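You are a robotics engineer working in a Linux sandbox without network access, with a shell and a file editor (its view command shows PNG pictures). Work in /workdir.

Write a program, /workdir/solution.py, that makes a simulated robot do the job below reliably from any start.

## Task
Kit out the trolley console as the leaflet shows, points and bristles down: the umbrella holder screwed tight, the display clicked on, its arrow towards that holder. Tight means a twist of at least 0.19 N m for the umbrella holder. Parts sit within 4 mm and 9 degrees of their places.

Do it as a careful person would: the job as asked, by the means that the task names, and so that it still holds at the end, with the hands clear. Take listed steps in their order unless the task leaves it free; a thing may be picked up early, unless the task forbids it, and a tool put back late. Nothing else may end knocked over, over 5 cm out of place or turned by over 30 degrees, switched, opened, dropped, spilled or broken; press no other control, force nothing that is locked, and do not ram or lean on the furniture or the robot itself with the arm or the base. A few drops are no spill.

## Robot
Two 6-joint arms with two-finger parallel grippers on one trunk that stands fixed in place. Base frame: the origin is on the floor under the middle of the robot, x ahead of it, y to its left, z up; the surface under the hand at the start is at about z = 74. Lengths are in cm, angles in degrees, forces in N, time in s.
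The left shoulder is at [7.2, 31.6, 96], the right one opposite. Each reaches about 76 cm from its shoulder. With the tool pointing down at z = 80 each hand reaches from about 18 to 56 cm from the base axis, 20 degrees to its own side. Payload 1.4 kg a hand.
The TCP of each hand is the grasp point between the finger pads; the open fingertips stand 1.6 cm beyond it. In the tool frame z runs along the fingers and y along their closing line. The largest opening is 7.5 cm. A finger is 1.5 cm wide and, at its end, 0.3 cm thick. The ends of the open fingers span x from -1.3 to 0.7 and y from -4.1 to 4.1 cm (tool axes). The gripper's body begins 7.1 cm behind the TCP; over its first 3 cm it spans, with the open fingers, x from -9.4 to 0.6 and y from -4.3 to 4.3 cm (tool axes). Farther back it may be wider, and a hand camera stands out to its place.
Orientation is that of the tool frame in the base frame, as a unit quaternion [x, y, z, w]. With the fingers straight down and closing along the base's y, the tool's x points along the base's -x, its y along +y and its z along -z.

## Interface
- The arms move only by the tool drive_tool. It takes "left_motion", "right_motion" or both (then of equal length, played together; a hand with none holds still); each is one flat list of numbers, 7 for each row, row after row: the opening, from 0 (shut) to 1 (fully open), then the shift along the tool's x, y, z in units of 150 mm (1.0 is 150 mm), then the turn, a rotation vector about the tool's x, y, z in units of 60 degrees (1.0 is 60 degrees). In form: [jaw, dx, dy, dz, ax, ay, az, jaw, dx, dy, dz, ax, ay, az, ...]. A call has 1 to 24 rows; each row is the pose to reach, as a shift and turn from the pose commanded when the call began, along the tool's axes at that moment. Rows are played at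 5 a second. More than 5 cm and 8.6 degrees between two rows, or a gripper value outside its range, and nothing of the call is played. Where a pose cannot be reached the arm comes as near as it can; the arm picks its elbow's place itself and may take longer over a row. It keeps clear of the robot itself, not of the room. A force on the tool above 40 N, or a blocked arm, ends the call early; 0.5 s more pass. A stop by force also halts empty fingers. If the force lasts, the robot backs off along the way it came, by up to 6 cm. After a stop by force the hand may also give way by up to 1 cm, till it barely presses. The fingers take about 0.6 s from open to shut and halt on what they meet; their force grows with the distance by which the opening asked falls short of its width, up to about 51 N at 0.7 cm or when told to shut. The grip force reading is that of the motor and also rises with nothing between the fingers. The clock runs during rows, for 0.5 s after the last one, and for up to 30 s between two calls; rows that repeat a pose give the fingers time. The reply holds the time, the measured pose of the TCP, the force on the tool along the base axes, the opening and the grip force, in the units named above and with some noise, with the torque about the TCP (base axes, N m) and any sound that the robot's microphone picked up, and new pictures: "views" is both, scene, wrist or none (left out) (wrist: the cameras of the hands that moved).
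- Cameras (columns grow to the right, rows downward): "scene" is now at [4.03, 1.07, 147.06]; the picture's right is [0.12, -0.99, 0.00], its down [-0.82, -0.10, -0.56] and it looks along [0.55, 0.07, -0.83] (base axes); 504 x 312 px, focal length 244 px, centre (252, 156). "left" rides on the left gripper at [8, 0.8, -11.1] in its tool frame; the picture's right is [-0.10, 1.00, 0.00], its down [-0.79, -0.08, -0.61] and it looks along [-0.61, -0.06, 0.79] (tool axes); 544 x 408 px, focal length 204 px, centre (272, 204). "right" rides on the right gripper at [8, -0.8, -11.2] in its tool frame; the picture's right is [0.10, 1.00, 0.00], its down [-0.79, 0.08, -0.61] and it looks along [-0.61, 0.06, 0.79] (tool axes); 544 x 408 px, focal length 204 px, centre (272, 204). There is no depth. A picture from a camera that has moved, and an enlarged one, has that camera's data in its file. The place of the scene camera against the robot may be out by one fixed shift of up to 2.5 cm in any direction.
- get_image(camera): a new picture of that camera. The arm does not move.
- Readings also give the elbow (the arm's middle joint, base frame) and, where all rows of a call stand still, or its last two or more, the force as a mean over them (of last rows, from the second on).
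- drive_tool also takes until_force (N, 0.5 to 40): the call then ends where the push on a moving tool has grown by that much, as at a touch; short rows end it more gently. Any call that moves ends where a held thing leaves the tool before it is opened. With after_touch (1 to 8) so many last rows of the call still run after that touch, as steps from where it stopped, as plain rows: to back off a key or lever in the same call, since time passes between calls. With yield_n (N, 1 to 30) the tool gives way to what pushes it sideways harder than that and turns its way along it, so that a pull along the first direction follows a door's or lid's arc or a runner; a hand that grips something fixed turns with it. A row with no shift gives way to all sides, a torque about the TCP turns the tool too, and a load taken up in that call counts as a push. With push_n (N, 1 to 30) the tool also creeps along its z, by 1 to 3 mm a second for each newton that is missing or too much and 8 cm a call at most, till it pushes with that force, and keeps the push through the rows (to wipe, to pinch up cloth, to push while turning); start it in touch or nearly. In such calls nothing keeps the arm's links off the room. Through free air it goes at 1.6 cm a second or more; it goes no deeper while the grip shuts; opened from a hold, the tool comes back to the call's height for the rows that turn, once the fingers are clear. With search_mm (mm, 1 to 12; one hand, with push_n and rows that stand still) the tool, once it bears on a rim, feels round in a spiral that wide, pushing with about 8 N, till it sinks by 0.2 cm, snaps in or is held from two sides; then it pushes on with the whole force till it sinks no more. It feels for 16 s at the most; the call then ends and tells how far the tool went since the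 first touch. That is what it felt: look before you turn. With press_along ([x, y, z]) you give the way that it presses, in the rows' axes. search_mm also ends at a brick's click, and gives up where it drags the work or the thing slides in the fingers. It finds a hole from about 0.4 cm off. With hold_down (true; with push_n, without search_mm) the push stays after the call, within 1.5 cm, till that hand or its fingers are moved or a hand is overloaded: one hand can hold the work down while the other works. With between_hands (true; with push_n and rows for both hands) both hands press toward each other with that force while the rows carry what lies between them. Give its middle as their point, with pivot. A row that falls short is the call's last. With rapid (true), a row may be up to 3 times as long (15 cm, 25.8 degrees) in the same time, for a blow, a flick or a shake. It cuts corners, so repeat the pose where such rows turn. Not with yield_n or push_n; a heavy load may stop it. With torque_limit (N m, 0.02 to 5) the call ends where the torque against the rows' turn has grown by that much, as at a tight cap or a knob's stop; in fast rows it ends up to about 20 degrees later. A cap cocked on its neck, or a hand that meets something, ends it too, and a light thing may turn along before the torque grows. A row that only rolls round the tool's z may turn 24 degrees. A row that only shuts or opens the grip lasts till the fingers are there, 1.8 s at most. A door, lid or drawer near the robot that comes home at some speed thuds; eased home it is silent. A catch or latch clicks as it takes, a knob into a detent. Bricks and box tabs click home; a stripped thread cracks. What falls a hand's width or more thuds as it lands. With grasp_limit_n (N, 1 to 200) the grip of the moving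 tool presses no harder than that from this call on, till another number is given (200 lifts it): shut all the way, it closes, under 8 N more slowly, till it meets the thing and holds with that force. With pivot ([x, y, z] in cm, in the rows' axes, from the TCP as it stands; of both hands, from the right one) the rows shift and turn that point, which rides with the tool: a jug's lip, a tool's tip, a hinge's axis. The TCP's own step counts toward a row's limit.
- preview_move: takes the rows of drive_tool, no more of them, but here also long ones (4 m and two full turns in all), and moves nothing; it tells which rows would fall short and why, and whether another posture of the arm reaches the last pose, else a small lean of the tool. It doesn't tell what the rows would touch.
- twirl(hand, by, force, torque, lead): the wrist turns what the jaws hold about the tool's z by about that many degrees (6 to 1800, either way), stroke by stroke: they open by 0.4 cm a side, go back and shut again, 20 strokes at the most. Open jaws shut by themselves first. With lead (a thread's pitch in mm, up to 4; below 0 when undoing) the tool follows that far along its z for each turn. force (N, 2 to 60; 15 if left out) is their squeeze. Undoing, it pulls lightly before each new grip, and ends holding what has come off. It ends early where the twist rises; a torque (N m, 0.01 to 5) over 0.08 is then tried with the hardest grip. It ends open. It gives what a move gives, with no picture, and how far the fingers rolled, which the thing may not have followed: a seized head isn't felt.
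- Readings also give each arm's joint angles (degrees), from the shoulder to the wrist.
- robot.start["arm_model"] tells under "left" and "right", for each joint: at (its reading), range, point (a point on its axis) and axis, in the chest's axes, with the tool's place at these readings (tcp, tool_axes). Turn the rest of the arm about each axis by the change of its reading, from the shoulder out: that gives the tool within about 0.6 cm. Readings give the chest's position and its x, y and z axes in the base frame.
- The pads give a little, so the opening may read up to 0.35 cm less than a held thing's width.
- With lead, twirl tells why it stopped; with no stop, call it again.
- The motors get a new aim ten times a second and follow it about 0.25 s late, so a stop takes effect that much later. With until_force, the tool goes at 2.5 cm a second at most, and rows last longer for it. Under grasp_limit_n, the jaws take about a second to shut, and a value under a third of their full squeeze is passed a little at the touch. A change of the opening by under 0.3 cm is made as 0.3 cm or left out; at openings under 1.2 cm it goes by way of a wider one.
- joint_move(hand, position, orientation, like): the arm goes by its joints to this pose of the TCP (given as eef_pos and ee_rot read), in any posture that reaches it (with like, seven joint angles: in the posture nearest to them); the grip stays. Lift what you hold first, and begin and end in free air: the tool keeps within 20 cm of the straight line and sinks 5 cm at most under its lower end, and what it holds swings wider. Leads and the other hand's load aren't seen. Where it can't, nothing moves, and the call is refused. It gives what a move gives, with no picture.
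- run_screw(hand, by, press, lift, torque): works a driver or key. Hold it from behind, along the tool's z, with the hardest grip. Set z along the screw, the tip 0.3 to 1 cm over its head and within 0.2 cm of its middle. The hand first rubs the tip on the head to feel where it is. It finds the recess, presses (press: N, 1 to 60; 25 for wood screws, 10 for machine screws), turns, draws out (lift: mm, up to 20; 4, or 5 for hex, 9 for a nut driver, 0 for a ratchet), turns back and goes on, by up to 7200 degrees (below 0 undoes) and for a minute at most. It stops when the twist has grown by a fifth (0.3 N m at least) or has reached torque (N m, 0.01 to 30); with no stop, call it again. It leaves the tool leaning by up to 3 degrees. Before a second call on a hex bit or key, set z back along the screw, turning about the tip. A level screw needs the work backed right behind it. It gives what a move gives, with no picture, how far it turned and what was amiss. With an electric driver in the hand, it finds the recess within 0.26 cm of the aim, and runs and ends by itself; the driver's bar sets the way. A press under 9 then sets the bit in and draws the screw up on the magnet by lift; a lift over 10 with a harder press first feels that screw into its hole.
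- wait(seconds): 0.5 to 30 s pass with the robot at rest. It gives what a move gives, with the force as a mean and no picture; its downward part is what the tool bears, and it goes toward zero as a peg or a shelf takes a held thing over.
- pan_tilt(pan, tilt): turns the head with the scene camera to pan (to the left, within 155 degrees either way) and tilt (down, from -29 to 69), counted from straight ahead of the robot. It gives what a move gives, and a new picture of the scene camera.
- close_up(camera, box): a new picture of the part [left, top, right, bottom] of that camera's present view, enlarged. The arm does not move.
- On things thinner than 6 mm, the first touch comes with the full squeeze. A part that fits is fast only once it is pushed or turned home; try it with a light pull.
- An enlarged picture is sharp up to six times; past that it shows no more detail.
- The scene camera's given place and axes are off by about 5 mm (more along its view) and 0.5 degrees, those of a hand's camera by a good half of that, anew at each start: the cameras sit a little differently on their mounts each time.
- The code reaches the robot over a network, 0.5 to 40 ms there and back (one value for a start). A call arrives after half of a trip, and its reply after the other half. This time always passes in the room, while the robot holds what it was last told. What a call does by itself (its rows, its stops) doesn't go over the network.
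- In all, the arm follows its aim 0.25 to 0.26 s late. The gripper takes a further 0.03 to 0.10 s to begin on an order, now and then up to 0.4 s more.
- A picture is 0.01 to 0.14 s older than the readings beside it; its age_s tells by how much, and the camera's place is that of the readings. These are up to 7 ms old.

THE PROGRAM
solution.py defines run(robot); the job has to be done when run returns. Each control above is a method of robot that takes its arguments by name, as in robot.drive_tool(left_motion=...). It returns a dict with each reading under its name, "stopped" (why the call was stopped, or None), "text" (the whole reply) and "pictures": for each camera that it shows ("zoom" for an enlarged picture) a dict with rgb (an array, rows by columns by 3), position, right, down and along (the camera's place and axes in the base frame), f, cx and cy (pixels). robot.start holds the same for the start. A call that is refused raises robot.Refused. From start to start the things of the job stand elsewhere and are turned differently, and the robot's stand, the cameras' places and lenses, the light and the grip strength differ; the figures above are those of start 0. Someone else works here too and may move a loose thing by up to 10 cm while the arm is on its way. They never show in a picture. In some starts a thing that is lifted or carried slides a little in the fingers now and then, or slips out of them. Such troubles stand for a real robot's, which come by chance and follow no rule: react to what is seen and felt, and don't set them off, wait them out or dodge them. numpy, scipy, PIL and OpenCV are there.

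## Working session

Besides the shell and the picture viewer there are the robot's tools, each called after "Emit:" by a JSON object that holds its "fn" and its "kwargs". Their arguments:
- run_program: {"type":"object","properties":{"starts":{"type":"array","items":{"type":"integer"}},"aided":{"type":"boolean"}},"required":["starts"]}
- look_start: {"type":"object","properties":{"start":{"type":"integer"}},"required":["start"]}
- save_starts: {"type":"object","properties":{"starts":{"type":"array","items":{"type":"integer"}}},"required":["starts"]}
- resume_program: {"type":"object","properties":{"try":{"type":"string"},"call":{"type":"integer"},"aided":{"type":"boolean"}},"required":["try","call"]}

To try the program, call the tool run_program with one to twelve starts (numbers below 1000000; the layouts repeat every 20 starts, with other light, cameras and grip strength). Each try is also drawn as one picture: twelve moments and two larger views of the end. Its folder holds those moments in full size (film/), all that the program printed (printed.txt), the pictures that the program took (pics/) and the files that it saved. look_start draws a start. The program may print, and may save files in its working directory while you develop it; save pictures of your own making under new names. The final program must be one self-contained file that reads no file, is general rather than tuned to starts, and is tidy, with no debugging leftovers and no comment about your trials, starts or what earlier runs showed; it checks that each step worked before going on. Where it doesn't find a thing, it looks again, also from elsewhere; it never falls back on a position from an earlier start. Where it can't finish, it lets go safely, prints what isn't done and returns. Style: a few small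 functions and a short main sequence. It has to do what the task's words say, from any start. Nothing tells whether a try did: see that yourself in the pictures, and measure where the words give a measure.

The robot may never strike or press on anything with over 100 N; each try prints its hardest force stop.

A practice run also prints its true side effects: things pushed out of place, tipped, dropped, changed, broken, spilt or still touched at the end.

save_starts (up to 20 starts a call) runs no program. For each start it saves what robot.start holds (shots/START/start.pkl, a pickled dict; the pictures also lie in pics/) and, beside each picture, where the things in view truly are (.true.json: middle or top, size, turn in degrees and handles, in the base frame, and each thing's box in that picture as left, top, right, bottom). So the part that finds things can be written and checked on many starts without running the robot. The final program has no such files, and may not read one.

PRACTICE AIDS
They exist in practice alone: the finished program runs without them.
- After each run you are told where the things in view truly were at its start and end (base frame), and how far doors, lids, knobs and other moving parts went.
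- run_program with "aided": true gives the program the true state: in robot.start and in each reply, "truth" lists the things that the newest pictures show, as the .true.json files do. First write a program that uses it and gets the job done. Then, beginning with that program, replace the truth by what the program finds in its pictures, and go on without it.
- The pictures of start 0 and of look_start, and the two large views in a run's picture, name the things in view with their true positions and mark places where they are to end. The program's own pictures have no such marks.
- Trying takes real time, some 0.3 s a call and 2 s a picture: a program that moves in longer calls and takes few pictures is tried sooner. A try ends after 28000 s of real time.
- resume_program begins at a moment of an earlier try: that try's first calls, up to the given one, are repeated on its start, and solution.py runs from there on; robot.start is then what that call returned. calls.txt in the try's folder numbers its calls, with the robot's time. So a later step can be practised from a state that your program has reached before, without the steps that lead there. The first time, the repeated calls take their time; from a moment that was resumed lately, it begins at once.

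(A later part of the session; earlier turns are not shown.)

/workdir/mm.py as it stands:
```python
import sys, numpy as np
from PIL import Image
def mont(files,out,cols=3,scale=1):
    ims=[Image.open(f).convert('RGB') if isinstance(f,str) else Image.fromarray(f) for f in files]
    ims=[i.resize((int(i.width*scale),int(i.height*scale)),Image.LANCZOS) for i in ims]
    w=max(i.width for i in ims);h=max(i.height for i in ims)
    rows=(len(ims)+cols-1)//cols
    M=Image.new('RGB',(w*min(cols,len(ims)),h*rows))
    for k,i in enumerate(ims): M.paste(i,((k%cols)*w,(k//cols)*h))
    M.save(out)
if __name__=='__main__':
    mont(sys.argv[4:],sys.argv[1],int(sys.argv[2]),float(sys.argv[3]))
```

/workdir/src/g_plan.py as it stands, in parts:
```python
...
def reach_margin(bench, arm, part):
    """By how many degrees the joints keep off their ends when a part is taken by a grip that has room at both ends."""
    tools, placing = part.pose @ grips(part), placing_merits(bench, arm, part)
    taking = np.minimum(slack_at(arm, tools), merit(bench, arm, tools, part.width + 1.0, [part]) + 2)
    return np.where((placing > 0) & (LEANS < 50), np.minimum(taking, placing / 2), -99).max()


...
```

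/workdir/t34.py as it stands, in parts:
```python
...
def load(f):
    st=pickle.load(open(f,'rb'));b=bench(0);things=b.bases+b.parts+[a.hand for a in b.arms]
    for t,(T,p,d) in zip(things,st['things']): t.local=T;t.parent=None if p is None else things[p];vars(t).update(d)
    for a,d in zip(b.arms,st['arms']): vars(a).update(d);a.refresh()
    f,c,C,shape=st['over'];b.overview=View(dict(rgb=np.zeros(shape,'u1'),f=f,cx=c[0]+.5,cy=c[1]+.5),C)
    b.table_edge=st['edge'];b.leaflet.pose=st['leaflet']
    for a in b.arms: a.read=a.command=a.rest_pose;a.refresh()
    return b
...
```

```bash
cd /workdir && cat src/c_kit.py src/f_bench.py src/debug.py
```

```text
# ---------------------------------------------------------------- the kit

GREY, DARK, BLACK, WHITE, STEEL = (100, 100, 106), (55, 54, 56), (22, 22, 24), (225, 220, 215), (150, 145, 145)
WOOD, WOOD_SIDE, BARE_WOOD, TABLE_TOP = (170, 120, 80), (105, 72, 42), (215, 175, 125), (175, 155, 118)
ORANGE, YELLOW, GOLD, RED = (245, 115, 50), (235, 210, 50), (215, 165, 35), (185, 35, 30)
PINK, GREEN, BLUE, SCREEN = (215, 50, 95), (35, 100, 55), (45, 80, 165), (200, 205, 160)
DECK, BLOCK_TOP = 3.6, 2.4
TEE_HOLES = [(-5.5 + 2.8 * k, -6.6) for k in range(6)]


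def console_solids():
    flat = DECK, DECK + 0.004
    holes = [(1.26, (-5.5, 5.0)), (0.83, (-5.5, 1.2)), (1.67, (7.2, -2.8))] + [(0.6, at) for at in TEE_HOLES]
    slots = [(10.18, 0.35, (1.4, 7.0)), (4.15, 0.5, (-3.8, -3.0)), (4.15, 0.5, (2.2, -3.0)), (1.62, 0.42, (11.2, -6.0)),
             (7.36, 3.95, (1.0, 2.2))]
    return ([slab(27, 17.55, 0.5, DECK - 0.01, DARK, corner=2.2), slab(27, 17.55, DECK - 0.01, DECK, GREY, corner=2.2),
             slab(1.78, 1.78, DECK, DECK + 0.55, ORANGE, (10.4, 0.4), 0.1), rod(0.72, DECK, 4.85, STEEL, (10.6, 5.8))]
            + [rod(4.43, *flat, BLACK, (-10.2, y), 48) for y in (-5.4, 0, 5.4)]
            + [rod(width, *flat, BLACK, at) for width, at in holes]
            + [slab(long, wide, *flat, BLACK, at) for long, wide, at in slots])


def block_solids():
    return [slab(19, 24, 0, BLOCK_TOP - 0.01, WOOD_SIDE), slab(19, 24, BLOCK_TOP - 0.01, BLOCK_TOP, WOOD)]


def ball(colour):
    return [turned([(2.135 * np.sin(a), 2.135 * (1 - np.cos(a))) for a in np.linspace(0, np.pi, 17)], colour, sides=32)]


def tee(long, colour):
    return [turned([(0.07, 0), (0.275, 0.85), (0.275, long - 0.9)], colour),
            turned([(0.275, long - 0.9), (0.56, long - 0.1), (0.56, long)], colour)]


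def chip(colour):
    return [disc(3.98, 0.33, 2.0, colour), disc(2.43, 0.35, 2.0, WHITE)]


def holder():
    return [rod(3.8, 0, 1.6, BLACK, sides=36), turned([(1.7, 1.6), (1.7, 9.4), (1.6, 9.5)], STEEL, sides=36),
            rod(3.0, 9.5, 9.505, BLACK, sides=36)]


def display():
    arrow = Solid([(x, y, z) for x, y in ((-0.67, 0.8), (0.67, 0.8), (0, 1.53)) for z in (1.7, 1.705)], RED)
    return [slab(4.35, 4.35, 0, 1.67, BLACK, corner=0.75, bevel=0.1), slab(3.33, 3.33, 1.67, 1.7, SCREEN), arrow]


def card():
    return [slab(10, 0.18, 0, 11, WHITE), slab(9.96, 0.02, 9.24, 10.93, GREEN, (0, -0.09))]


def finder():
    return ([slab(7.18, 3.77, 0, 9.66, WHITE, corner=0.7, bevel=0.22), slab(5.37, 0.1, 2.97, 7.72, BLACK, (0, -1.89))]
            + [rod(2.36, 9.66, 10.2, BLACK, (x, 0)) for x in (-1.57, 1.57)])


def pen():
    return [turned([(0.35, 0), (0.62, 0.3), (0.62, 6.28)], WHITE),
            turned([(0.66, 6.28), (0.66, 9.26), (0.58, 9.6)], BLUE)]


def pencil():
    return [turned([(0.06, 0), (0.36, 1.7)], BARE_WOOD), rod(0.73, 1.7, 8.9, GREEN)]


def cleaner():
    return [rod(1.58, 0, 1.35, WHITE), turned([(0.82, 1.35), (0.82, 3.13), (0.68, 4.82)], GOLD),
            turned([(0.68, 4.82), (0.9, 7.9), (0.76, 9.1)], GOLD)]


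def fork():
    prongs = [slab(0.5, 0.26, 0, 3.6, STEEL, (x, 0)) for x in (-0.5, 0.5)]
    return [slab(2.14, 0.82, 3.6, 7.6, RED, corner=0.35, bevel=0.4), *prongs]


ANY_WAY, BY_FACES, BY_SIDES, ONE_WAY = range(0, 360, 15), (0, 180), (0, 90, 180, 270), (0,)


class Part(Thing):
    """A part: where it waits on its block, where it goes on the console, and how wide and high it is gripped."""

    def __init__(self, name, solids, block, at, place, width, height, headings=ANY_WAY, spins=None, rim=DECK):
        super().__init__(name, solids, pose(at), block)
        self.block, self.home, self.place = block, pose(at), pose(place)
        self.width, self.height, self.headings, self.spins = width, height, headings, np.array(spins or headings)
        self.rim, self.clips, self.fast, self.tried = rim, name == "display", rim == DECK, []
        self.rests = [pose()] * (at[2] > 1) + [pose(width / 2 * UP, pitch=90)] * (headings is ANY_WAY and height > 4)
        self.points = surface(solids, 0.8)
        self.length = max(solid.points[:, 2].max() for solid in solids)

    @property
    def middle(self):
        return carry(self.pose, [self.length / 2 * UP])[0]

    @property
    def lying(self):
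        return self.parent is None and self.pose[2, 2] < 0.7

    @property
    def play(self):
        if self.parent is None:
            return spread(0.3, 4)
        return spread(0.4 * FLAT, 3 * UP) if self.home[2, 3] == BLOCK_TOP else spread(0.06 * FLAT, 2.5)

    @property
    def seated(self):
        off, middle = inv(self.place) @ self.local, [self.length / 2 * UP]
        there = self.parent is not None and self.parent.name == "console" and not self.missing
        return there and self.fast and norm(carry(off, middle) - middle)[0] < 0.35 and off[2, 2] > 0.99


def make_parts(gear, tees):
    """The parts in the order of the leaflet."""
    return [
        Part("umbrella holder", holder(), gear, (5.4, -0.4, 2.4), (10.6, 5.8, DECK), 3.4, 8.0, rim=DECK + 1.25),
        Part("display", display(), gear, (5.5, -7.8, 2.4), (10.4, 0.4, DECK), 4.4, 1.2, BY_SIDES, ONE_WAY, DECK + 0.58),
        Part("orange ball", ball(ORANGE), tees, (0, 7.8, 1.87), (-10.2, 5.4, 2.0), 4.27, 2.3),
        Part("yellow ball", ball(YELLOW), tees, (-6.2, 7.8, 1.87), (-10.2, 0, 2.0), 4.27, 2.3),
        Part("white ball", ball(WHITE), tees, (6.2, 7.8, 1.87), (-10.2, -5.4, 2.0), 4.27, 2.3),
        Part("score card", card(), gear, (3.4, 10.0, 0.4), (1.4, 7.0, 0.8), 0.2, 7.0, BY_FACES, ONE_WAY),
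        Part("laser finder", finder(), gear, (-4.3, 2.8, 2.4), (1.0, 2.2, 0.8), 3.8, 7.5, BY_FACES, ONE_WAY),
        Part("marker pen", pen(), tees, (6.6, -4.5, 0.4), (-5.5, 5.0, 0.8), 1.35, 8.0),
        Part("score pencil", pencil(), tees, (2.2, -4.5, 0.4), (-5.5, 1.2, 0.8), 0.7, 7.8),
        Part("blue chip", chip(BLUE), tees, (-4.5, 1.0, 0.4), (2.2, -3.0, 2.0), 0.33, 3.4, BY_FACES),
        Part("red chip", chip(RED), tees, (4.5, 1.0, 0.4), (-3.8, -3.0, 2.0), 0.33, 3.4, BY_FACES),
        Part("groove cleaner", cleaner(), gear, (-0.5, -8.8, 0.4), (7.2, -2.8, 0.8), 1.8, 8.0),
        Part("pitch fork", fork(), gear, (-5.5, -8.8, 0.4), (11.2, -6.0, 0.8), 0.9, 6.4, BY_FACES),
        Part("short tee 1", tee(5.4, PINK), tees, (-2.2, -9.0, 0.4), (*TEE_HOLES[5], 0.8), 1.1, 4.9),
        Part("short tee 2", tee(5.4, PINK), tees, (-6.6, -4.5, 0.4), (*TEE_HOLES[4], 0.8), 1.1, 4.9),
        Part("long tee 1", tee(7.0, WHITE), tees, (6.6, -9.0, 0.4), (*TEE_HOLES[3], 0.8), 1.1, 6.5),
        Part("long tee 2", tee(7.0, WHITE), tees, (2.2, -9.0, 0.4), (*TEE_HOLES[2], 0.8), 1.1, 6.5),
        Part("long tee 3", tee(7.0, WHITE), tees, (-6.6, -9.0, 0.4), (*TEE_HOLES[1], 0.8), 1.1, 6.5),
        Part("long tee 4", tee(7.0, WHITE), tees, (-2.2, -4.5, 0.4), (*TEE_HOLES[0], 0.8), 1.1, 6.5)]


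@lru_cache
def gripper_solids(opening):
    cuts = [(1.35, -0.6, 0.26), (-0.9, -2.7, 0.59), (-5.25, -6.15, 2.36), (-6.3, -9.4, 2.36)]
    fingers = [Solid([(x, s * (opening / 2 + y), z) for z, back, thick in cuts[k:k + 2]
                      for x in (back, 0.6) for y in (0.03 - 0.04 * z, thick)], DARK if k < 2 else None)
               for s in (-1, 1) for k in range(3)]
    return fingers + [slab(10, 8.6, -9, -6.3, at=(-4.4, 0)), rod(6.5, -20, -9, at=(-4.4, 0), sides=8),
                      slab(11, 3, -13.8, -11.2, at=(4.5, 0))]


@lru_cache
def gripper_points(opening, spacing):
    solids = gripper_solids(opening)
    return np.vstack([surface(solids[:6], spacing) + 0.2 * UP, surface(solids[6:], 2.5 * spacing)])


# ---------------------------------------------------------------- where things are

class Bench:
    """The things on the table as last seen, the arms and the cameras."""

    def __init__(self, robot):
        self.robot = robot
        self.left, self.right = self.arms = Arm(robot, "left"), Arm(robot, "right")
        self.console = Thing("console", console_solids())
        self.gear_block, self.tee_block = Thing("gear block", block_solids()), Thing("tee block", block_solids())
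        self.bases = [self.console, self.gear_block, self.tee_block]
        self.parts = make_parts(self.gear_block, self.tee_block)
        self.holder, self.card, self.finder, self.pen, self.cleaner = (self.parts[k] for k in (0, 5, 6, 7, 11))
        self.chips, self.overview, self.towed = self.parts[9:11], None, []

    def arm_for(self, part):
        """The arm that holds a part, or else the one on its side."""
        on_left = part.middle[1] > 0 if part.parent is None else part.block is self.tee_block
        return next((arm for arm in self.arms if arm.held is part), self.left if on_left else self.right)

    def other(self, arm):
        return self.left if arm is self.right else self.right

    def group(self, base):
        return [base] + [part for part in self.parts if part.parent is base]

    def ground(self, thing):
        """What stands still round a thing."""
        if thing in self.bases:
            return self.standing()
        return [t for t in (self.group(thing.parent) if thing.parent else self.standing()) if t is not thing]

    def besides(self, things):
        known = [thing for base in self.bases if base.local is not None for thing in self.group(base)]
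        known += [part for part in self.parts if part.parent not in self.bases]
        known += [thing for arm in self.arms for thing in (arm.hand, *arm.limbs)]
        return [thing for thing in known if thing not in things]

    def enlarged(self, camera, whole, point, radius):
        """A new picture of what lies within a radius of a point."""
        depth = carry(inv(whole.camera), [point])[0, 2]
        half = whole.size * np.clip(radius * whole.f / depth / whole.size[1], 1 / 12, 1 / 2)
        middle = np.clip(whole.pixels([point])[0], half, whole.size - half)
        return self.robot.close_up(camera=camera, box=np.r_[middle - half, middle + half].tolist())["pictures"]["zoom"]

    def from_above(self, point=None, radius=17.0):
        if point is None:
            return View(self.robot.get_image(camera="scene")["pictures"]["scene"], self.overview.camera)
        return View(self.enlarged("scene", self.overview, point, radius), self.overview.camera)

    def follow(self, base, view, shift=1.0, turn=3.0):
        """Fit a base, with what stands on it, near where it was; tells how well it is seen."""
        things, doubt = self.group(base), spread(shift * FLAT + self.height_doubt * UP, turn * UP)
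        fit = Fit([view], things, self.besides(things), base.pose, doubt)
        if fit.seen > 0.4:
            base.pose = fit.motion @ base.pose
        return fit.seen

    def search(self, base, view):
        """Find a base anywhere on the table."""
        found, before = [], base.local
        for guess in likely_poses(view, self.group(base), pose([52, 0, TABLE]), (32, 56), 1.5):
            base.pose = guess
            found.append((self.follow(base, view, 1.2, 5), base.pose))
        for _, guess in sorted(found, key=lambda f: -f[0])[:4]:
            near, sides = self.from_above(guess[:3, 3] + 3 * UP), []
            for turn in (0, 180):
                base.pose = guess @ pose(yaw=turn)
                sides.append((self.follow(base, near), base.pose))
            seen, base.pose = max(sides, key=lambda f: f[0])
            say(base.name, np.round([f[0] for f in found], 2), np.round([f[0] for f in sides], 2))  #D
            if seen > 0.44:
                return near
        base.local = before
        raise Trouble(f"the {base.name} is not to be seen")

    def confirm(self, part, doubt):
        """Fit a part in a near picture from above; tells how well it is seen."""
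        fit = Fit([self.from_above(part.middle, 8)], [part], self.besides([part]), pose(part.middle), doubt)
        keep("confirm " + part.name, fit)  #D
        part.pose = fit.motion @ part.pose
        return fit.seen

    def gauge(self, part, views):
        """Fit a part in its place, all or only some of the way down; tells how well it is seen."""
        found, part.parent = [], self.console
        for high in (0, 0.7, 1.4, 2.1):
            part.local = shifted(part.place, high * UP)
            mouth = self.console.pose @ pose([*part.place[:2, 3], DECK])
            fit = Fit(views, [part], self.besides([part]), mouth, spread([0.1, 0.1, 0.4], 3 + high))
            keep(("seated " if not high else "raised ") + part.name, fit, part, self.besides([part]))  #D
            found.append((fit.seen - 0.05 * (high > 0), fit.motion @ part.pose))
        seen, part.pose = max(found, key=lambda f: f[0])
        return seen

    def lay_down(self, part, guess):
        """Slide a part that seems to be on the table along the line of sight onto what is in fact under it."""
        for level in (DECK, BLOCK_TOP, 0):
            part.pose = guess
            ray = part.middle - self.overview.camera[:3, 3]
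            part.pose = shifted(guess, ray * level / ray[2])
            if clearance(self.bases, np.array([[[*part.middle[:2], TABLE + level - 0.2]]]), 1) < 0:
                return

    def seek(self, part):
        """Find a lost part: in its place, where it waited, near where it was last, or anywhere on the table."""
        last, part.missing = part.middle, False
        if self.gauge(part, [self.from_above((self.console.pose @ part.place)[:3, 3] + 4 * UP, 8)]) > 0.5:
            return
        part.parent, part.local = part.block, part.home
        if self.confirm(part, spread([0.2, 0.2, 0.4], 3)) > 0.5:
            return
        part.parent = None
        for x, y in [last[:2]] + [(self.table_edge + x, y) for x in (16, 44) for y in (0, 40, -40)]:
            view, found = self.from_above([x, y, TABLE], 16), []
            view.ignore([*self.besides([part]), self.leaflet])
            for rest in part.rests:
                for guess in likely_poses(view, [part], shifted(rest, [x, y, TABLE]), (16, 23), 0.35):
                    self.lay_down(part, guess)
                    found.append((self.confirm(part, spread([0.3, 0.3, 0.05], [2, 2, 5])), part.pose))
            seen, part.pose = max(found, key=lambda f: f[0])
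            say("  sought", seen, part.middle, part.pose[:3, 2])  #D
            if seen > 0.55:
                return
        part.pose = pose(last * FLAT)
        raise Missing(part)

    def survey(self, pan, tilt):
        """Find the console and the blocks, and set the scene camera right by them."""
        picture = self.robot.pan_tilt(pan=pan, tilt=tilt)["pictures"]["scene"]
        self.overview = View(picture, given_pose(picture))
        self.height_doubt = 1.5
        views = [self.search(base, self.overview) for base in self.bases]
        lift = TABLE - np.mean([base.pose[2, 3] for base in self.bases])
        camera, self.height_doubt = shifted(self.overview.camera, lift * UP), 0.0
        for base in self.bases:
            base.pose = upright(base.pose, TABLE)
        for _ in range(3):
            for view, base in zip(views, self.bases):
                view.camera = self.overview.camera = camera
                self.follow(base, view, 0.3, 1)
            things = self.standing()
            fit = Fit(views, things, self.besides(things), self.console.pose, spread(0.3, 0.5))
            camera = inv(fit.motion) @ camera
            say(lift, fit.seen, fit.x * [1, 1, 1, 57, 57, 57])  #D
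        self.mark_bounds()

    def mark_bounds(self):
        """The table's front edge is the first line across it; the leaflet stands behind the console."""
        corners = [carry(base.pose, base.solids[0].points)[:, 0] for base in self.bases]
        behind = pose([corners[0].max() + 2.5, self.console.pose[1, 3], TABLE], pitch=15)
        self.leaflet = Thing("leaflet", [slab(6, 46, -3, 30, at=(3, 0))], behind)
        xs = np.arange(np.concatenate(corners).min() - 1, 16, -0.25)
        pixels = self.overview.pixels(np.stack(np.broadcast_arrays(xs[:, None], np.arange(-25, 25), TABLE), -1))
        lines = norm(np.median(self.overview.slopes(pixels, 1.0)[1], axis=1)) > 0.06
        self.table_edge = xs[lines.argmax()] - 0.5

    def standing(self):
        return [thing for base in self.bases for thing in self.group(base)]

    def from_hand(self, arm, point=None, radius=6.0):
        if point is None:
            return arm.see(self.robot.get_image(camera=arm.side)["pictures"][arm.side])
        whole = View(self.robot.start["pictures"][arm.side], arm.pose @ arm.mount)
        return arm.see(self.enlarged(arm.side, whole, point, radius))

    def look(self, arm, things=None, view=None):
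        """Find out where the hand truly is, from how its camera sees things that stand still."""
        things, view = things or self.standing(), view or self.from_hand(arm)
        doubt, change = arm.expect()
        view.camera = arm.pose @ arm.mount
        fit = Fit([view], things, self.besides(things + arm.limbs), arm.pose, doubt)
        keep("look", fit)  #D
        if fit.seen < 0.38:
            raise Trouble("things are not where they were")
        arm.learn(fit, doubt, change)
        view.camera = arm.pose @ arm.mount
        return view


def likely_poses(view, things, middle, extent, spacing, count=6):
    """The few places and turns of the first of some things, about a pose, at which the most of their edges are seen."""
    shifts = np.mgrid[-extent[0]:extent[0]:spacing, -extent[1]:extent[1]:spacing, 0:1].reshape(3, -1).T
    poses, scores = [], []
    for yaw in range(0, 360, 10):
        things[0].pose = pose(middle[:3, 3], yaw) @ shifted(middle, -middle[:3, 3])
        score = Edges(view, things, []).score(pose(shifts), 1.5)
        scores.append(np.sort(score)[-300:])
        poses.append(shifted(things[0].pose, shifts[score.argsort()[-300:]]))
    poses, scores, best = np.concatenate(poses), np.concatenate(scores), []
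    for _ in range(count):
        best.append(poses[scores.argmax()])
        near = norm(poses[:, :3, 3] - best[-1][:3, 3]) < 1.5 + 2 * spacing
        scores[near & (abs(wrap(yaw_of(poses) - yaw_of(best[-1]))) < 25)] = 0
    return best

import pickle, time, traceback
np.set_printoptions(precision=2,suppress=True,linewidth=200)
def say(*a): print(*[f'{x:.2f}' if isinstance(x,(float,np.floating)) else np.array(x) if isinstance(x,tuple) else x for x in a])
KEPT=[];COUNT=[0]
def overlay(fit,k):
    e=fit.edges[k];im=cv2.resize(e.view.rgb,None,fx=2,fy=2,interpolation=cv2.INTER_CUBIC)
    off,cl=e.offsets(fit.motion,2)
    for u,o,c in zip(e.view.pixels(carry(fit.motion,e.points)),off,cl):
        cv2.circle(im,tuple(np.round(((np.clip(u,-99,9999)+.5)*2-.5)*16).astype(int).tolist()),18,(0,255,0) if c>.3 and abs(o)<1 else (255,0,255),-1,cv2.LINE_AA,4)
    return im
def keep(name,fit,part=None,others=None):
    COUNT[0]+=1
    say(f'  [{COUNT[0]}]',name,fit.seen,fit.count,fit.x*[1,1,1,57,57,57])
    for k in range(len(fit.edges)): cv2.imwrite(f'f{COUNT[0]:04d}_{k}.jpg',overlay(fit,k)[...,::-1],[cv2.IMWRITE_JPEG_QUALITY,75])
    if part is not None:
        KEPT.append(dict(n=COUNT[0],name=name,pose=fit.motion@part.pose,frame=fit.frame,others=[(t.name,t.pose,len(t.solids) and float(t.solids[3 if t.name=='hand' else 0].points[:,1].min()),float(t.solids[0].points[:,2].max())) for t in others],
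            views=[(cv2.imencode('.jpg',e.view.rgb,[cv2.IMWRITE_JPEG_QUALITY,97,cv2.IMWRITE_JPEG_SAMPLING_FACTOR,cv2.IMWRITE_JPEG_SAMPLING_FACTOR_444])[1],e.view.f,e.view.centre,e.view.camera) for e in fit.edges]))
class Counted:
    def __init__(s,robot): s.r=robot;s.n=0;s.start=robot.start;s.Refused=robot.Refused;s.pics=0
    def __getattr__(s,name):
        def call(**k):
            s.n+=1;r=getattr(s.r,name)(**k);s.pics+=len(r.get('pictures') or ())
            t=[l for l in r['text'].split('\n') if l.strip() and 'joints allow' not in l and not l.startswith(('stops so','left_','right_','chest','head','clock'))]
            if t and name not in ('get_image','close_up','pan_tilt'): say('   TEXT',s.n,' | '.join(t)[:400])
            return r
        return call
ARM='jaw errors doubt command seen_at given_mount mount read opening'.split()
def checkpoint(b,label):
    things=b.bases+b.parts+[a.hand for a in b.arms]
    st=dict(arms=[{k:getattr(a,k) for k in ARM} for a in b.arms],things=[(t.local,t.parent and things.index(t.parent),{k:v for k,v in vars(t).items() if k in ('fast','missing')}) for t in things],
       over=(b.overview.f,b.overview.centre,b.overview.camera,b.overview.rgb.shape),edge=b.table_edge,leaflet=b.leaflet.pose,towed=[(b.parts.index(h),p) for h,p in b.towed],n=b.robot.n,count=COUNT[0])
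    pickle.dump(st,open(f'cp{b.robot.n}.pkl','wb'));say('=====',label,'call',b.robot.n,'clock',max(a.reply['clock'] for a in b.arms))
def restored(robot,st):
    pic=dict(rgb=np.zeros((408,544,3),'u1'),f=204.,cx=272,cy=204,position=[0,0,0],right=[1,0,0],down=[0,1,0],along=[0,0,1])
    robot.n=st['n'];COUNT[0]=st['count'];robot.start=dict(robot.wait(seconds=.5),pictures=dict(left=pic,right=pic))
    b=Bench(robot);things=b.bases+b.parts+[a.hand for a in b.arms]
    for t,(T,p,d) in zip(things,st['things']): t.local=T;t.parent=None if p is None else things[p];vars(t).update(d)
    for p,(T,_,d) in zip(b.parts,st['things'][3:]):
        if 'fast' not in d and p.parent is b.console: p.fast=True
    for a,d in zip(b.arms,st['arms']):
        vars(a).update(d);a.take(robot.start);a.held=next((p for p in b.parts if p.parent is a.hand),None)
    f,c,C,shape=st['over'];b.overview=View(dict(rgb=np.zeros(shape,'u1'),f=f,cx=c[0]+.5,cy=c[1]+.5),C);b.height_doubt=0
    b.mark_bounds();b.table_edge=st['edge'];b.leaflet.pose=st['leaflet'];b.towed=[(b.parts[t[0]],t[1]) if len(t)==2 else (b.cleaner,t) for t in st.get('towed',[])]
    return b
def guarded(fn):
    def run(robot):
        t=time.time();robot=Counted(robot)
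        try: fn(robot)
        except Exception: print(traceback.format_exc())
        pickle.dump(KEPT,open('kept.pkl','wb'));say('real',time.time()-t,'cpu',time.process_time(),'pics',robot.pics);print(' '*3000)
    return run

def snapshot(b):
    r=b.robot.close_up(camera='scene',box=[90,70,414,270]);cv2.imwrite(f's{COUNT[0]:04d}.jpg',r['pictures']['zoom']['rgb'][...,::-1])
    ours=[p.middle for p in b.parts if p.parent is None or p.parent.local is not None]+[t.pose[:3,3]+[0,0,h] for t,h in zip(b.bases,(2.4,1.2,1.2)) if t.local is not None]
    for t in r.get('truth') or ():
        if 'centre' in t and ours and max(t['size'])<30 and 'leaf' not in t['name'] and norm(np.array(ours)-t['centre']).min()>1.8: say('   TRUTH',t['name'],t['centre'],t['yaw'],t['tilt'])
def verdict(b):
    r=b.robot.get_image(camera='scene');T=r.get('truth')
    b.from_above(b.console.pose[:3,3]+4*UP,13)
    if not T: return
    c=next(t for t in T if t['name']=='trolley console');C=pose([*c['centre'][:2],74],yaw_of(b.console.pose)+wrap(c['yaw']-yaw_of(b.console.pose))*.5);o=[]
    for p in b.parts:
        w=carry(C@p.place,[p.length/2*UP])[0];t=min((t for t in T if 'centre' in t),key=lambda t:norm(w-t['centre']));d=norm(w-t['centre'])
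        o.append('?' if d>2.4 else f'{10*d:.0f}' if d<.35 and (t['tilt']<8 or 'ball' in p.name or 'chip' in p.name and abs(t['tilt']-90)<8) else f'<{p.name} {d:.1f} {t["tilt"]}>')
    say('VERDICT',*o)
```

```bash
cd /workdir && cat t34.py | head -30; ls runs/043_start128/ | grep cp | head -30; grep -n "=====\|tow" runs/043_start128/printed.txt | head -30
```

```text
from t21 import *
def load(f):
    st=pickle.load(open(f,'rb'));b=bench(0);things=b.bases+b.parts+[a.hand for a in b.arms]
    for t,(T,p,d) in zip(things,st['things']): t.local=T;t.parent=None if p is None else things[p];vars(t).update(d)
    for a,d in zip(b.arms,st['arms']): vars(a).update(d);a.refresh()
    f,c,C,shape=st['over'];b.overview=View(dict(rgb=np.zeros(shape,'u1'),f=f,cx=c[0]+.5,cy=c[1]+.5),C)
    b.table_edge=st['edge'];b.leaflet.pose=st['leaflet']
    for a in b.arms: a.read=a.command=a.rest_pose;a.refresh()
    return b
if __name__=='__main__':
  for f in sys.argv[1:]:
    b=load(f);p=b.card;a=b.right;print(f,a.errors,b.table_edge,b.leaflet.pose[:3,3])
    tools=seat_for(b,p)@grips(p)
    print(LEANS);print('place',placing_merits(b,a,p))
    for h in (0,3.5,5.3):
        q,s=a.angles(shifted(tools,h*UP));print(h,s)
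    k=np.unravel_index(s.argmax(),s.shape);print(q[k[0]],JOINT_RANGE.T)
    print('take',merit(b,a,p.pose@grips(p),1.2,[p]),slack_at(a,p.pose@grips(p)))
cp154.pkl
cp184.pkl
cp220.pkl
cp252.pkl
cp282.pkl
cp316.pkl
cp346.pkl
cp413.pkl
cp444.pkl
cp47.pkl
cp482.pkl
cp510.pkl
cp543.pkl
cp575.pkl
cp631.pkl
cp676.pkl
cp707.pkl
cp738.pkl
cp771.pkl
37:===== umbrella holder call 47 clock 101.50
103:===== display call 154 clock 311.50
136:===== orange ball call 184 clock 339.40
171:===== yellow ball call 220 clock 381.50
203:===== white ball call 252 clock 414.80
233:===== score card call 282 clock 448.10
266:===== laser finder call 316 clock 492.50
298:===== marker pen call 346 clock 520.10
299:tow [0 0 0] -822.00 2.00 7.17
358:===== score pencil call 413 clock 604.60
390:===== blue chip call 444 clock 640.00
426:===== red chip call 482 clock 680.30
457:===== groove cleaner call 510 clock 706.40
490:===== pitch fork call 543 clock 749.40
522:===== short tee 1 call 575 clock 788.30
574:===== short tee 2 call 631 clock 854.40
618:===== long tee 1 call 676 clock 906.30
650:===== long tee 2 call 707 clock 941.20
682:===== long tee 3 call 738 clock 976.60
714:===== long tee 4 call 771 clock 1019.40
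```

```bash
cd /workdir && cat pt; ./pt 143 "score card" 043 | cut -c1-220 | head -60
```

```text
#!/bin/bash
# pt START "part name" [run]: log of one part
./lg $1 "$3" | awk -v p="$2" '/^=====/&&!/tight|on clip/{on=index($0,p)} on' | grep -v -E "${X:-route|\] look}" | cut -c1-${W:-130} | head -${N:-30}
===== score card call 285 clock 439.40
tow [-10 8 0] 23.53 2.00 -3.62
 [109] waiting groove cleaner .92 35 [-. . -. -.35 -.38 -.]
 reach 4.50 [.08 .02 .11 .05 .14 .29] [1.4 -1.1 1.1]
 reach 0 [.3 -.1 .01 -.85 -.42 .13] [.1 -.1 1.1]
 reach 0 [.07 .15 .07 -.1 -.22 .22] [2. -1. -.4]
 drag [.68 -.07 -.03 -.07 -1.32 .44] [.6 1.4] [3.9 -3.7 .8] [-.05 .02 .05] 1.55 None
 drag [.64 .07 .01 -.13 -1.31 -.12] [1.05 2.71] [7. -4.9 1.8] [.01 .14 .02] 1.55 None
 drag [.46 -.15 -.02 .09 -.85 -.17] [1.4 3.56] [4.3 -8.6 3.9] [.25 .16 .02] 1.55 None
 drag [-.14 .1 .03 -.23 .19 -.03] [1.3 3.39] [-.2 -4.3 .1] [-.11 .06 .01] 1.55 None
 drag [.05 .28 .19 .66 .12 .2] [1.39 3.25] [4.5 -6.3 .2] [.1 -.04 .02] 1.55 None
 drag [-.04 .23 .11 .44 .21 -.16] [1.38 3.11] [-3.6 -3.9 -.4] [.11 -.08 .03] 1.55 None
 drag [-.08 .41 .12 .45 .08 -.15] [1.43 3.18] [2.9 -4.4 -1.1] [-.03 . -.03] 1.55 None
 drag [.32 .83 .28 1.66 -.29 -.52] [1.98 4.36] [5.8 -6.3 2.2] [.03 -.03 .02] 1.55 None
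 drag [-.57 .7 .32 1.38 .74 -.18] [2.13 4.99] [7.3 -2.2 .2] [-.04 .04 .05] 1.55 None
 drag [-.27 .89 .37 1.63 .61 -.33] [2.7 6.28] [7.3 -3.2 .9] [-.12 -.23 .] 1.55 None
 drag [-.22 .48 .21 .74 .7 .11] [3.05 6.81] [8.9 -.8 .1] [-.09 -.24 .] 1.55 None
 drag [-.19 .18 .13 .51 .58 -.09] [3.14 7.25] [8.1 -.8 .7] [-.03 -.17 .04] 1.55 None
 drag [-.17 -.08 .01 -.22 .32 -.01] [3.08 7.01] [4.8 -1.8 .4] [.04 -.29 .1] 1.55 None
 drag [.02 .22 .12 .42 .17 -.27] [3.25 7.47] [7.4 -.7 .8] [-.01 -.25 -.02] 1.55 None
 drag [-.05 .07 .09 .01 .13 -.18] [3.31 7.52] [8.3 -.9 .4] [.05 -.21 .04] 1.55 None
 drag [-.09 .02 .02 -.15 -.04 -.01] [3.35 7.37] [4.5 .1 .5] [.04 -.33 .01] 1.55 None
 refind console .82 [47.09 -3.74] -94.00
 refind gear block .58 [47.84 -30.46] -98.20
 refind tee block .77 [54.43 19.76] -97.27
score card heading 180 lean 22.00 merit 125.32 0 3.50
 [113] waiting score card .71 74 [. -.02 . 2.47 .23 .17]
 reach 5.50 [.09 .04 .08 -.2 -.02 -.09] [10. -3.2 .8]
 TEXT 323 stopped in row 7 (right hand): the force on the tool passed its limit at 44 N (the readings are from after the stop); th
 reach 0 [-2.39 -1.57 -4.05 3.53 -.9 -1.67] [-4.8 .6 7.1]
```

```bash
cd /workdir && N=70 W=420 X=zzzz ./pt 143 "score card" 043 | tail -42; python3 - <<'E'
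from t34 import *
b=load('runs/043_start128/cp346.pkl')
print([reach_margin(b,b.left,c) for c in b.chips])
E
```

```text
 refind console .82 [47.09 -3.74] -94.00
 refind gear block .58 [47.84 -30.46] -98.20
 refind tee block .77 [54.43 19.76] -97.27
score card heading 180 lean 22.00 merit 125.32 0 3.50
route 1 45.45 [3.5 3.5 3.5 3.5 3.5 3.5 3.5 3.5 2.25 1.93]
 [112] look .58 699 [-.85 -.29 .02 .45 -.12 -.78]
 [113] waiting score card .71 74 [. -.02 . 2.47 .23 .17]
 reach 5.50 [.09 .04 .08 -.2 -.02 -.09] [10. -3.2 .8]
 TEXT 323 stopped in row 7 (right hand): the force on the tool passed its limit at 44 N (the readings are from after the stop); the commanded pose is now the measured one
 [114] look .57 480 [.8 .66 -.14 -.37 .59 .38]
 reach 0 [-2.39 -1.57 -4.05 3.53 -.9 -1.67] [-4.8 .6 7.1]
Trouble: the fingers do not get round the score card
route 1 46.45 [2.03 2.14 3.13 3.5 3.5 3.5 3.5 3.5 3.5 3.5]
 refind console .82 [47.09 -3.74] -94.01
 refind gear block .62 [47.86 -30.46] -98.16
 refind tee block .77 [54.43 19.77] -97.27
score card heading 180 lean 15.00 merit 126.41 0 3.50
route 1 45.05 [3.5 3.5 3.5 3.5 3.5 3.5 3.5 3.5 2.16 1.84]
 [115] look .56 678 [-.14 -.21 .12 -.14 -.41 .09]
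 [116] waiting score card .60 94 [. .01 -. -1.91 .11 -.89]
 [117] look .59 490 [-.14 -.19 -.01 .01 -.2 .08]
 reach 5.50 [.14 .24 .43 -.47 .16 -.23] [-9. 3. -.7]
 [118] look .60 495 [-.08 -.13 -.03 .12 -.04 -.17]
 reach 5.50 [.07 .15 .29 -.72 .15 -.04] [-7.9 2.2 -1.1]
 reach 5.50 [. .02 .08 -.18 .15 .11] [1.6 .1 -.1]
 [119] look .56 464 [.13 .2 -.11 .04 .23 -.02]
 reach 0 [-.07 -.15 .36 -.47 -.15 .07] [4.3 -1.2 1.5]
 [120] look .58 467 [.12 .03 -.06 .06 .1 .12]
 reach 0 [-.04 .09 .34 -.75 -.25 .1] [6.9 -1.7 -1.]
 [121] look .59 465 [.09 .01 -.02 .2 .04 .09]
 reach 0 [.02 .08 .25 -.29 . -.04] [9. -1. -.7]
 [122] look .59 463 [.09 .08 -.06 -.04 .04 .08]
 reach 0 [. .06 .24 -.3 -.01 -.08] [5.1 .1 -.1]
 [123] look .58 463 [.01 -.07 -.05 .07 .02 .04]
 reach 0 [-.02 .06 .1 -.21 -.02 -.11] [-7.2 2. -.9]
gripped .07 54.80
 [124] look .67 359 [.06 .08 .09 .01 -.09 -.02]
 [125] score card .79 194 [.03 -.09 -.04 -.47 -.26 .11]
lifted .07 [-.1 .3 -1.4] [-.02 .11 -.07]
 refind console .82 [47.08 -3.73] -94.00
hover 31.69 [26.67 59.28 48.22 59.15 -14.07 -55.77]
route 1 47.76 [1.45 2.64 3.5 3.5 3.5 3.5 3.5 3.32 2.95 2.51]
[np.float64(14.011874926249122), np.float64(15.883336768456227)]
```

```bash
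cd /workdir && cat src/e_arm.py; sed -n 318,328p runs/043_start143/calls.txt | cut -c1-700
```

```text
# ---------------------------------------------------------------- an arm that learns how its readings err

class Trouble(Exception):
    """A step did not work."""


class Missing(Trouble):
    """A thing is not where it was believed to be."""

    def __init__(self, thing):
        super().__init__(f"the {thing.name} is not where it was")
        thing.missing = True


class Arm:
    """Moves in true poses. Its errors are six joint offsets, a shift of the arm, and a rest that holds nearby."""

    NEARBY = spread(0.4, 0.7)

    def __init__(self, robot, side):
        self.robot, self.side, self.jaw, self.held = robot, side, 7.5, None
        self.errors = np.zeros(15)
        self.doubt = np.diag(np.r_[0.6, 1.2, 3, 4.5, 1.8, 2.2, 0.7, 0.7, 0.6, np.zeros(6)] ** 2)
        self.doubt[9:, 9:] = self.NEARBY
        self.hand = Thing("hand", [])
        self.limbs = [Thing("limb", [rod(8, -3, long + 3, sides=8)]) for long in (UPPER_ARM, FOREARM, WRIST)]
        self.take(robot.start)
        self.command, self.seen_at = self.read, self.pose
        self.given_mount = self.mount = inv(self.read) @ given_pose(robot.start["pictures"][side])
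        outward = 1 if side == "left" else -1
        self.rest_pose = tool_pose([22, 50 * outward, 100], 50 * outward, 15)

    def take(self, reply):
        self.reply = reply
        self.force, self.moment = (np.array(reply[f"{self.side}_{name}"]) for name in ("force", "moment"))
        self.opening = reply[self.side + "_gripper_width"]
        self.hand.solids = gripper_solids(round(self.opening, 1))
        self.read = pose(reply[self.side + "_eef_pos"])
        self.read[:3, :3] = Rotation.from_quat(reply[self.side + "_ee_rot"]).as_matrix()
        self.refresh()

    def refresh(self):
        for thing, T in zip([*self.limbs, self.hand], self.frames(joints(self.side, self.read)[0])):
            thing.pose = T

    @property
    def pose(self):
        return self.hand.pose

    @property
    def aim(self):
        return self.frames(joints(self.side, self.command)[0])[-1]

    def shift(self, errors):
        middle = np.array([0, 20, 85, 75, 0, 0])
        tools = links(self.side, [middle, middle + errors[:6]])[-1]
        return errors[6:9] + tools[0, :3, 3] - tools[1, :3, 3]

    def frames(self, q, errors=None):
        """The true frames of shoulder, elbow, wrist and tool at these readings of the joints."""
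        errors = self.errors if errors is None else errors
        shoulder, elbow, wrist, _, tool = shifted(np.array(links(self.side, q + errors[:6])), self.shift(errors))
        return shoulder, elbow, wrist, tool @ step(errors[9:])

    def angles(self, T):
        """The joint readings for true tool poses, and by how many degrees they keep off their ends."""
        true, beyond = joints(self.side, shifted(T @ inv(step(self.errors[9:])), -self.shift(self.errors)))
        q = true - self.errors[:6]
        slack = np.minimum(q - JOINT_RANGE[:, 0], JOINT_RANGE[:, 1] - q).min(-1) - 100 * beyond
        return q, np.minimum(slack, 3 * off_trunk(self.side, T))

    def tipped(self, T, degrees):
        """Tool poses with the fingers tipped outward, which spares the arm some reach."""
        out = T[..., :3, 3] - SHOULDER[self.side]
        frame = pose(T[..., :3, 3], np.degrees(np.arctan2(out[..., 1], out[..., 0])))
        return frame @ pose(pitch=-degrees) @ inv(frame) @ T

    def raised(self, T, height):
        """A tool pose so much higher, and tipped outward if the arm does not get there otherwise."""
        options = self.tipped(shifted(T, height * UP), np.linspace(0, 3 * height, 10))
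        return next((option for option in options if self.angles(option)[1] > 3), options[-1])

    def braced(self, T, push):
        """The aim that keeps the soft wrist at a tool pose while the fingers push down so hard."""
        q = self.angles(T)[0]
        lever = np.degrees(self.frames(q + np.eye(6))[-1][:, 2, 3] - T[2, 3]) / 100
        return self.frames(q - np.clip(WRIST_GIVE * lever * push, -10, 10))[-1]

    def see(self, picture):
        """A view from a picture of the hand's camera, which also tells the latest readings."""
        self.read = given_pose(picture) @ inv(self.given_mount)
        if abs(self.force[2]) < 4:  # a free arm rests near its command: keep the record of that from drifting
            self.command = self.command @ step(0.33 * step_between(self.command, self.read))
        self.refresh()
        return View(picture, self.pose @ self.mount)

    def expect(self):
        """The covariance of the true tool pose here, and how that pose changes with the errors."""
        far, turn = gap_between(self.seen_at, self.pose)
        kept = np.r_[np.ones(9), np.full(6, np.exp(-far / 15 - turn / 60))]
        self.errors, self.doubt = self.errors * kept, self.doubt * np.outer(kept, kept)
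        self.doubt[9:, 9:] += self.NEARBY * (1.2 - kept[-1] ** 2)
        self.refresh()
        self.seen_at, q = self.pose, joints(self.side, self.read)[0]
        varied = [self.frames(q, self.errors + e / 1e3)[-1] for e in np.eye(15)]
        change = np.array([step_between(self.pose, T) * 1e3 for T in varied]).T
        return change @ self.doubt @ change.T, change

    def learn(self, fit, doubt, change):
        """A Kalman update from a fit of standing things: they seem to have moved against the tool's error."""
        gain = self.doubt @ change.T @ inv(doubt)
        true = inv(fit.motion) @ self.pose
        self.doubt = self.doubt - gain @ (doubt - fit.doubt) @ gain.T
        for _ in range(3):
            self.errors = self.errors + gain @ step_between(self.pose, true)
            self.refresh()

    def drive(self, poses, **how):
        """Play true tool poses as rows; tells why they were stopped, if they were."""
        poses = np.array([*line(self.aim, poses[0], 4), *poses[1:]])
        commands = links(self.side, self.angles(poses)[0])[-1]
        for first in range(0, len(commands), 24):
            chunk = commands[first:first + 24]
            steps = np.array([step_between(self.command, T) for T in chunk])
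            rows = np.c_[np.full(len(chunk), self.jaw / 7.5), steps[:, :3] / 15, np.degrees(steps[:, 3:]) / 60]
            self.take(self.robot.drive_tool(**{self.side + "_motion": rows.round(5).ravel().tolist()}, **how))
            self.stopped = self.reply["stopped"] or ("out of reach" in self.reply["text"] and "out of reach")
            self.command = self.read if self.stopped else chunk[-1]
            if self.stopped:
                break
        return self.stopped

    def sweep(self, way):
        """Follow a finely spaced way of joint readings through free air, gently at both ends."""
        tools = self.frames(way)[-1]
        pace = np.max([np.array(gap_between(A, B)) / [5, 8] for A, B in zip(tools[::10], tools[1::10])])
        self.drive(tools[np.linspace(0, len(tools) - 1, int(1.15 * pace * len(tools)) + 4).round().astype(int)[1:]])
        if self.stopped:
            raise Trouble("the arm was stopped on its way")

    def move(self, goal, speed=8.0, rest=0, **how):
        """A straight move at so many cm a second."""
        return self.drive(line(self.aim, goal, speed / 5) + [goal] * rest, **how)

    def nudge(self, goal, **how):
        """A move that also makes up for how far the tool now stands off its aim."""
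        return self.move(goal @ inv(self.pose) @ self.aim, **how)

    def open(self, width):
        self.jaw = float(np.clip(width, 0, 7.5))
        self.drive([self.aim] * 3)

    def holds(self, part):
        return part.width / 8 < self.opening < part.width + 0.3

    def lose(self):
        self.held.attach(None)
        self.held.missing, self.held = True, None


def line(start, goal, spacing):
    """Poses on the straight way from one pose to another."""
    far, turn = gap_between(start, goal)
    count = int(max(far / spacing, turn / min(7, 4 * spacing))) + 1
    return [start @ step(step_between(start, goal) * k / count) for k in range(1, count + 1)]
318 483.3 s close_up
319 489.4 s drive_tool
320 494.7 s drive_tool
321 494.7 s get_image
322 495.9 s drive_tool
323 498.6 s drive_tool
324 499.3 s drive_tool
325 499.3 s get_image
326 499.5 s close_up
327 500.2 s drive_tool
328 501.5 s drive_tool
```

```bash
cd /workdir && python3 mm.py /tmp/a.jpg 2 0.75 runs/043_start143/f0113_0.jpg runs/043_start143/f0114_0.jpg runs/043_start143/f0116_0.jpg runs/043_start143/f0118_0.jpg; grep -n "TEXT 323" runs/043_start143/printed.txt; grep -h "waiting score card" runs/04[0-3]*/printed.txt runs/039*/printed.txt | cut -c1-100
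```

```text
279:   TEXT 323 stopped in row 7 (right hand): the force on the tool passed its limit at 44 N (the readings are from after the stop); the commanded pose is now the measured one
  [122] waiting score card 0.95 95 [-0.   -0.02  0.   -0.07 -0.19  0.03]
  [122] waiting score card 0.95 102 [-0.   -0.02 -0.   -0.07 -0.2   0.07]
  [111] waiting score card 0.66 386 [-0.05 -0.06  0.    2.99  0.82  1.25]
  [105] waiting score card 0.77 126 [-0.   -0.01 -0.    0.25 -0.19  0.18]
  [115] waiting score card 0.72 76 [-0.   -0.02  0.    1.47 -0.18  1.12]
  [111] waiting score card 0.72 339 [ 0.06 -0.14 -0.    2.88  0.36 -0.  ]
  [111] waiting score card 0.56 320 [-0.03 -0.04  0.    3.62  1.56  1.3 ]
  [112] waiting score card 0.91 321 [ 0.1  -0.13 -0.    2.96 -0.01  0.05]
  [100] waiting score card 0.87 89 [ 0.    0.02  0.   -0.22  0.16 -0.1 ]
  [112] waiting score card 0.81 81 [ 0.   -0.01  0.    2.46 -0.09  0.35]
  [107] waiting score card 0.67 73 [-0.   -0.   -0.    1.96 -0.08  0.72]
  [102] waiting score card 0.83 103 [ 0.   -0.02  0.   -0.3   0.14 -0.14]
  [108] waiting score card 0.72 66 [-0.   -0.   -0.    1.71  0.31  0.64]
  [113] waiting score card 0.71 74 [ 0.   -0.02  0.    2.47  0.23  0.17]
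  [116] waiting score card 0.60 94 [ 0.    0.01 -0.   -1.91  0.11 -0.89]
  [107] waiting score card 0.73 72 [ 0.   -0.02 -0.    3.36  0.37  0.36]
  [106] waiting score card 0.66 67 [-0.    0.    0.    2.94 -0.22  0.1 ]
  [104] waiting score card 0.78 62 [ 0.   -0.01 -0.    2.46  0.55  0.4 ]
  [115] waiting score card 0.61 384 [ 0.02 -0.1  -0.    1.98  1.03  1.3 ]
  [112] waiting score card 0.68 67 [-0.   -0.    0.    2.36  0.1   0.67]
  [109] waiting score card 0.64 98 [ 0.   -0.03  0.   -0.16  0.44  0.16]
  [108] waiting score card 0.86 72 [ 0.   -0.01  0.    2.39  0.05  0.23]
  [105] waiting score card 0.84 107 [-0.    0.02  0.    0.03  0.02 -0.15]
```

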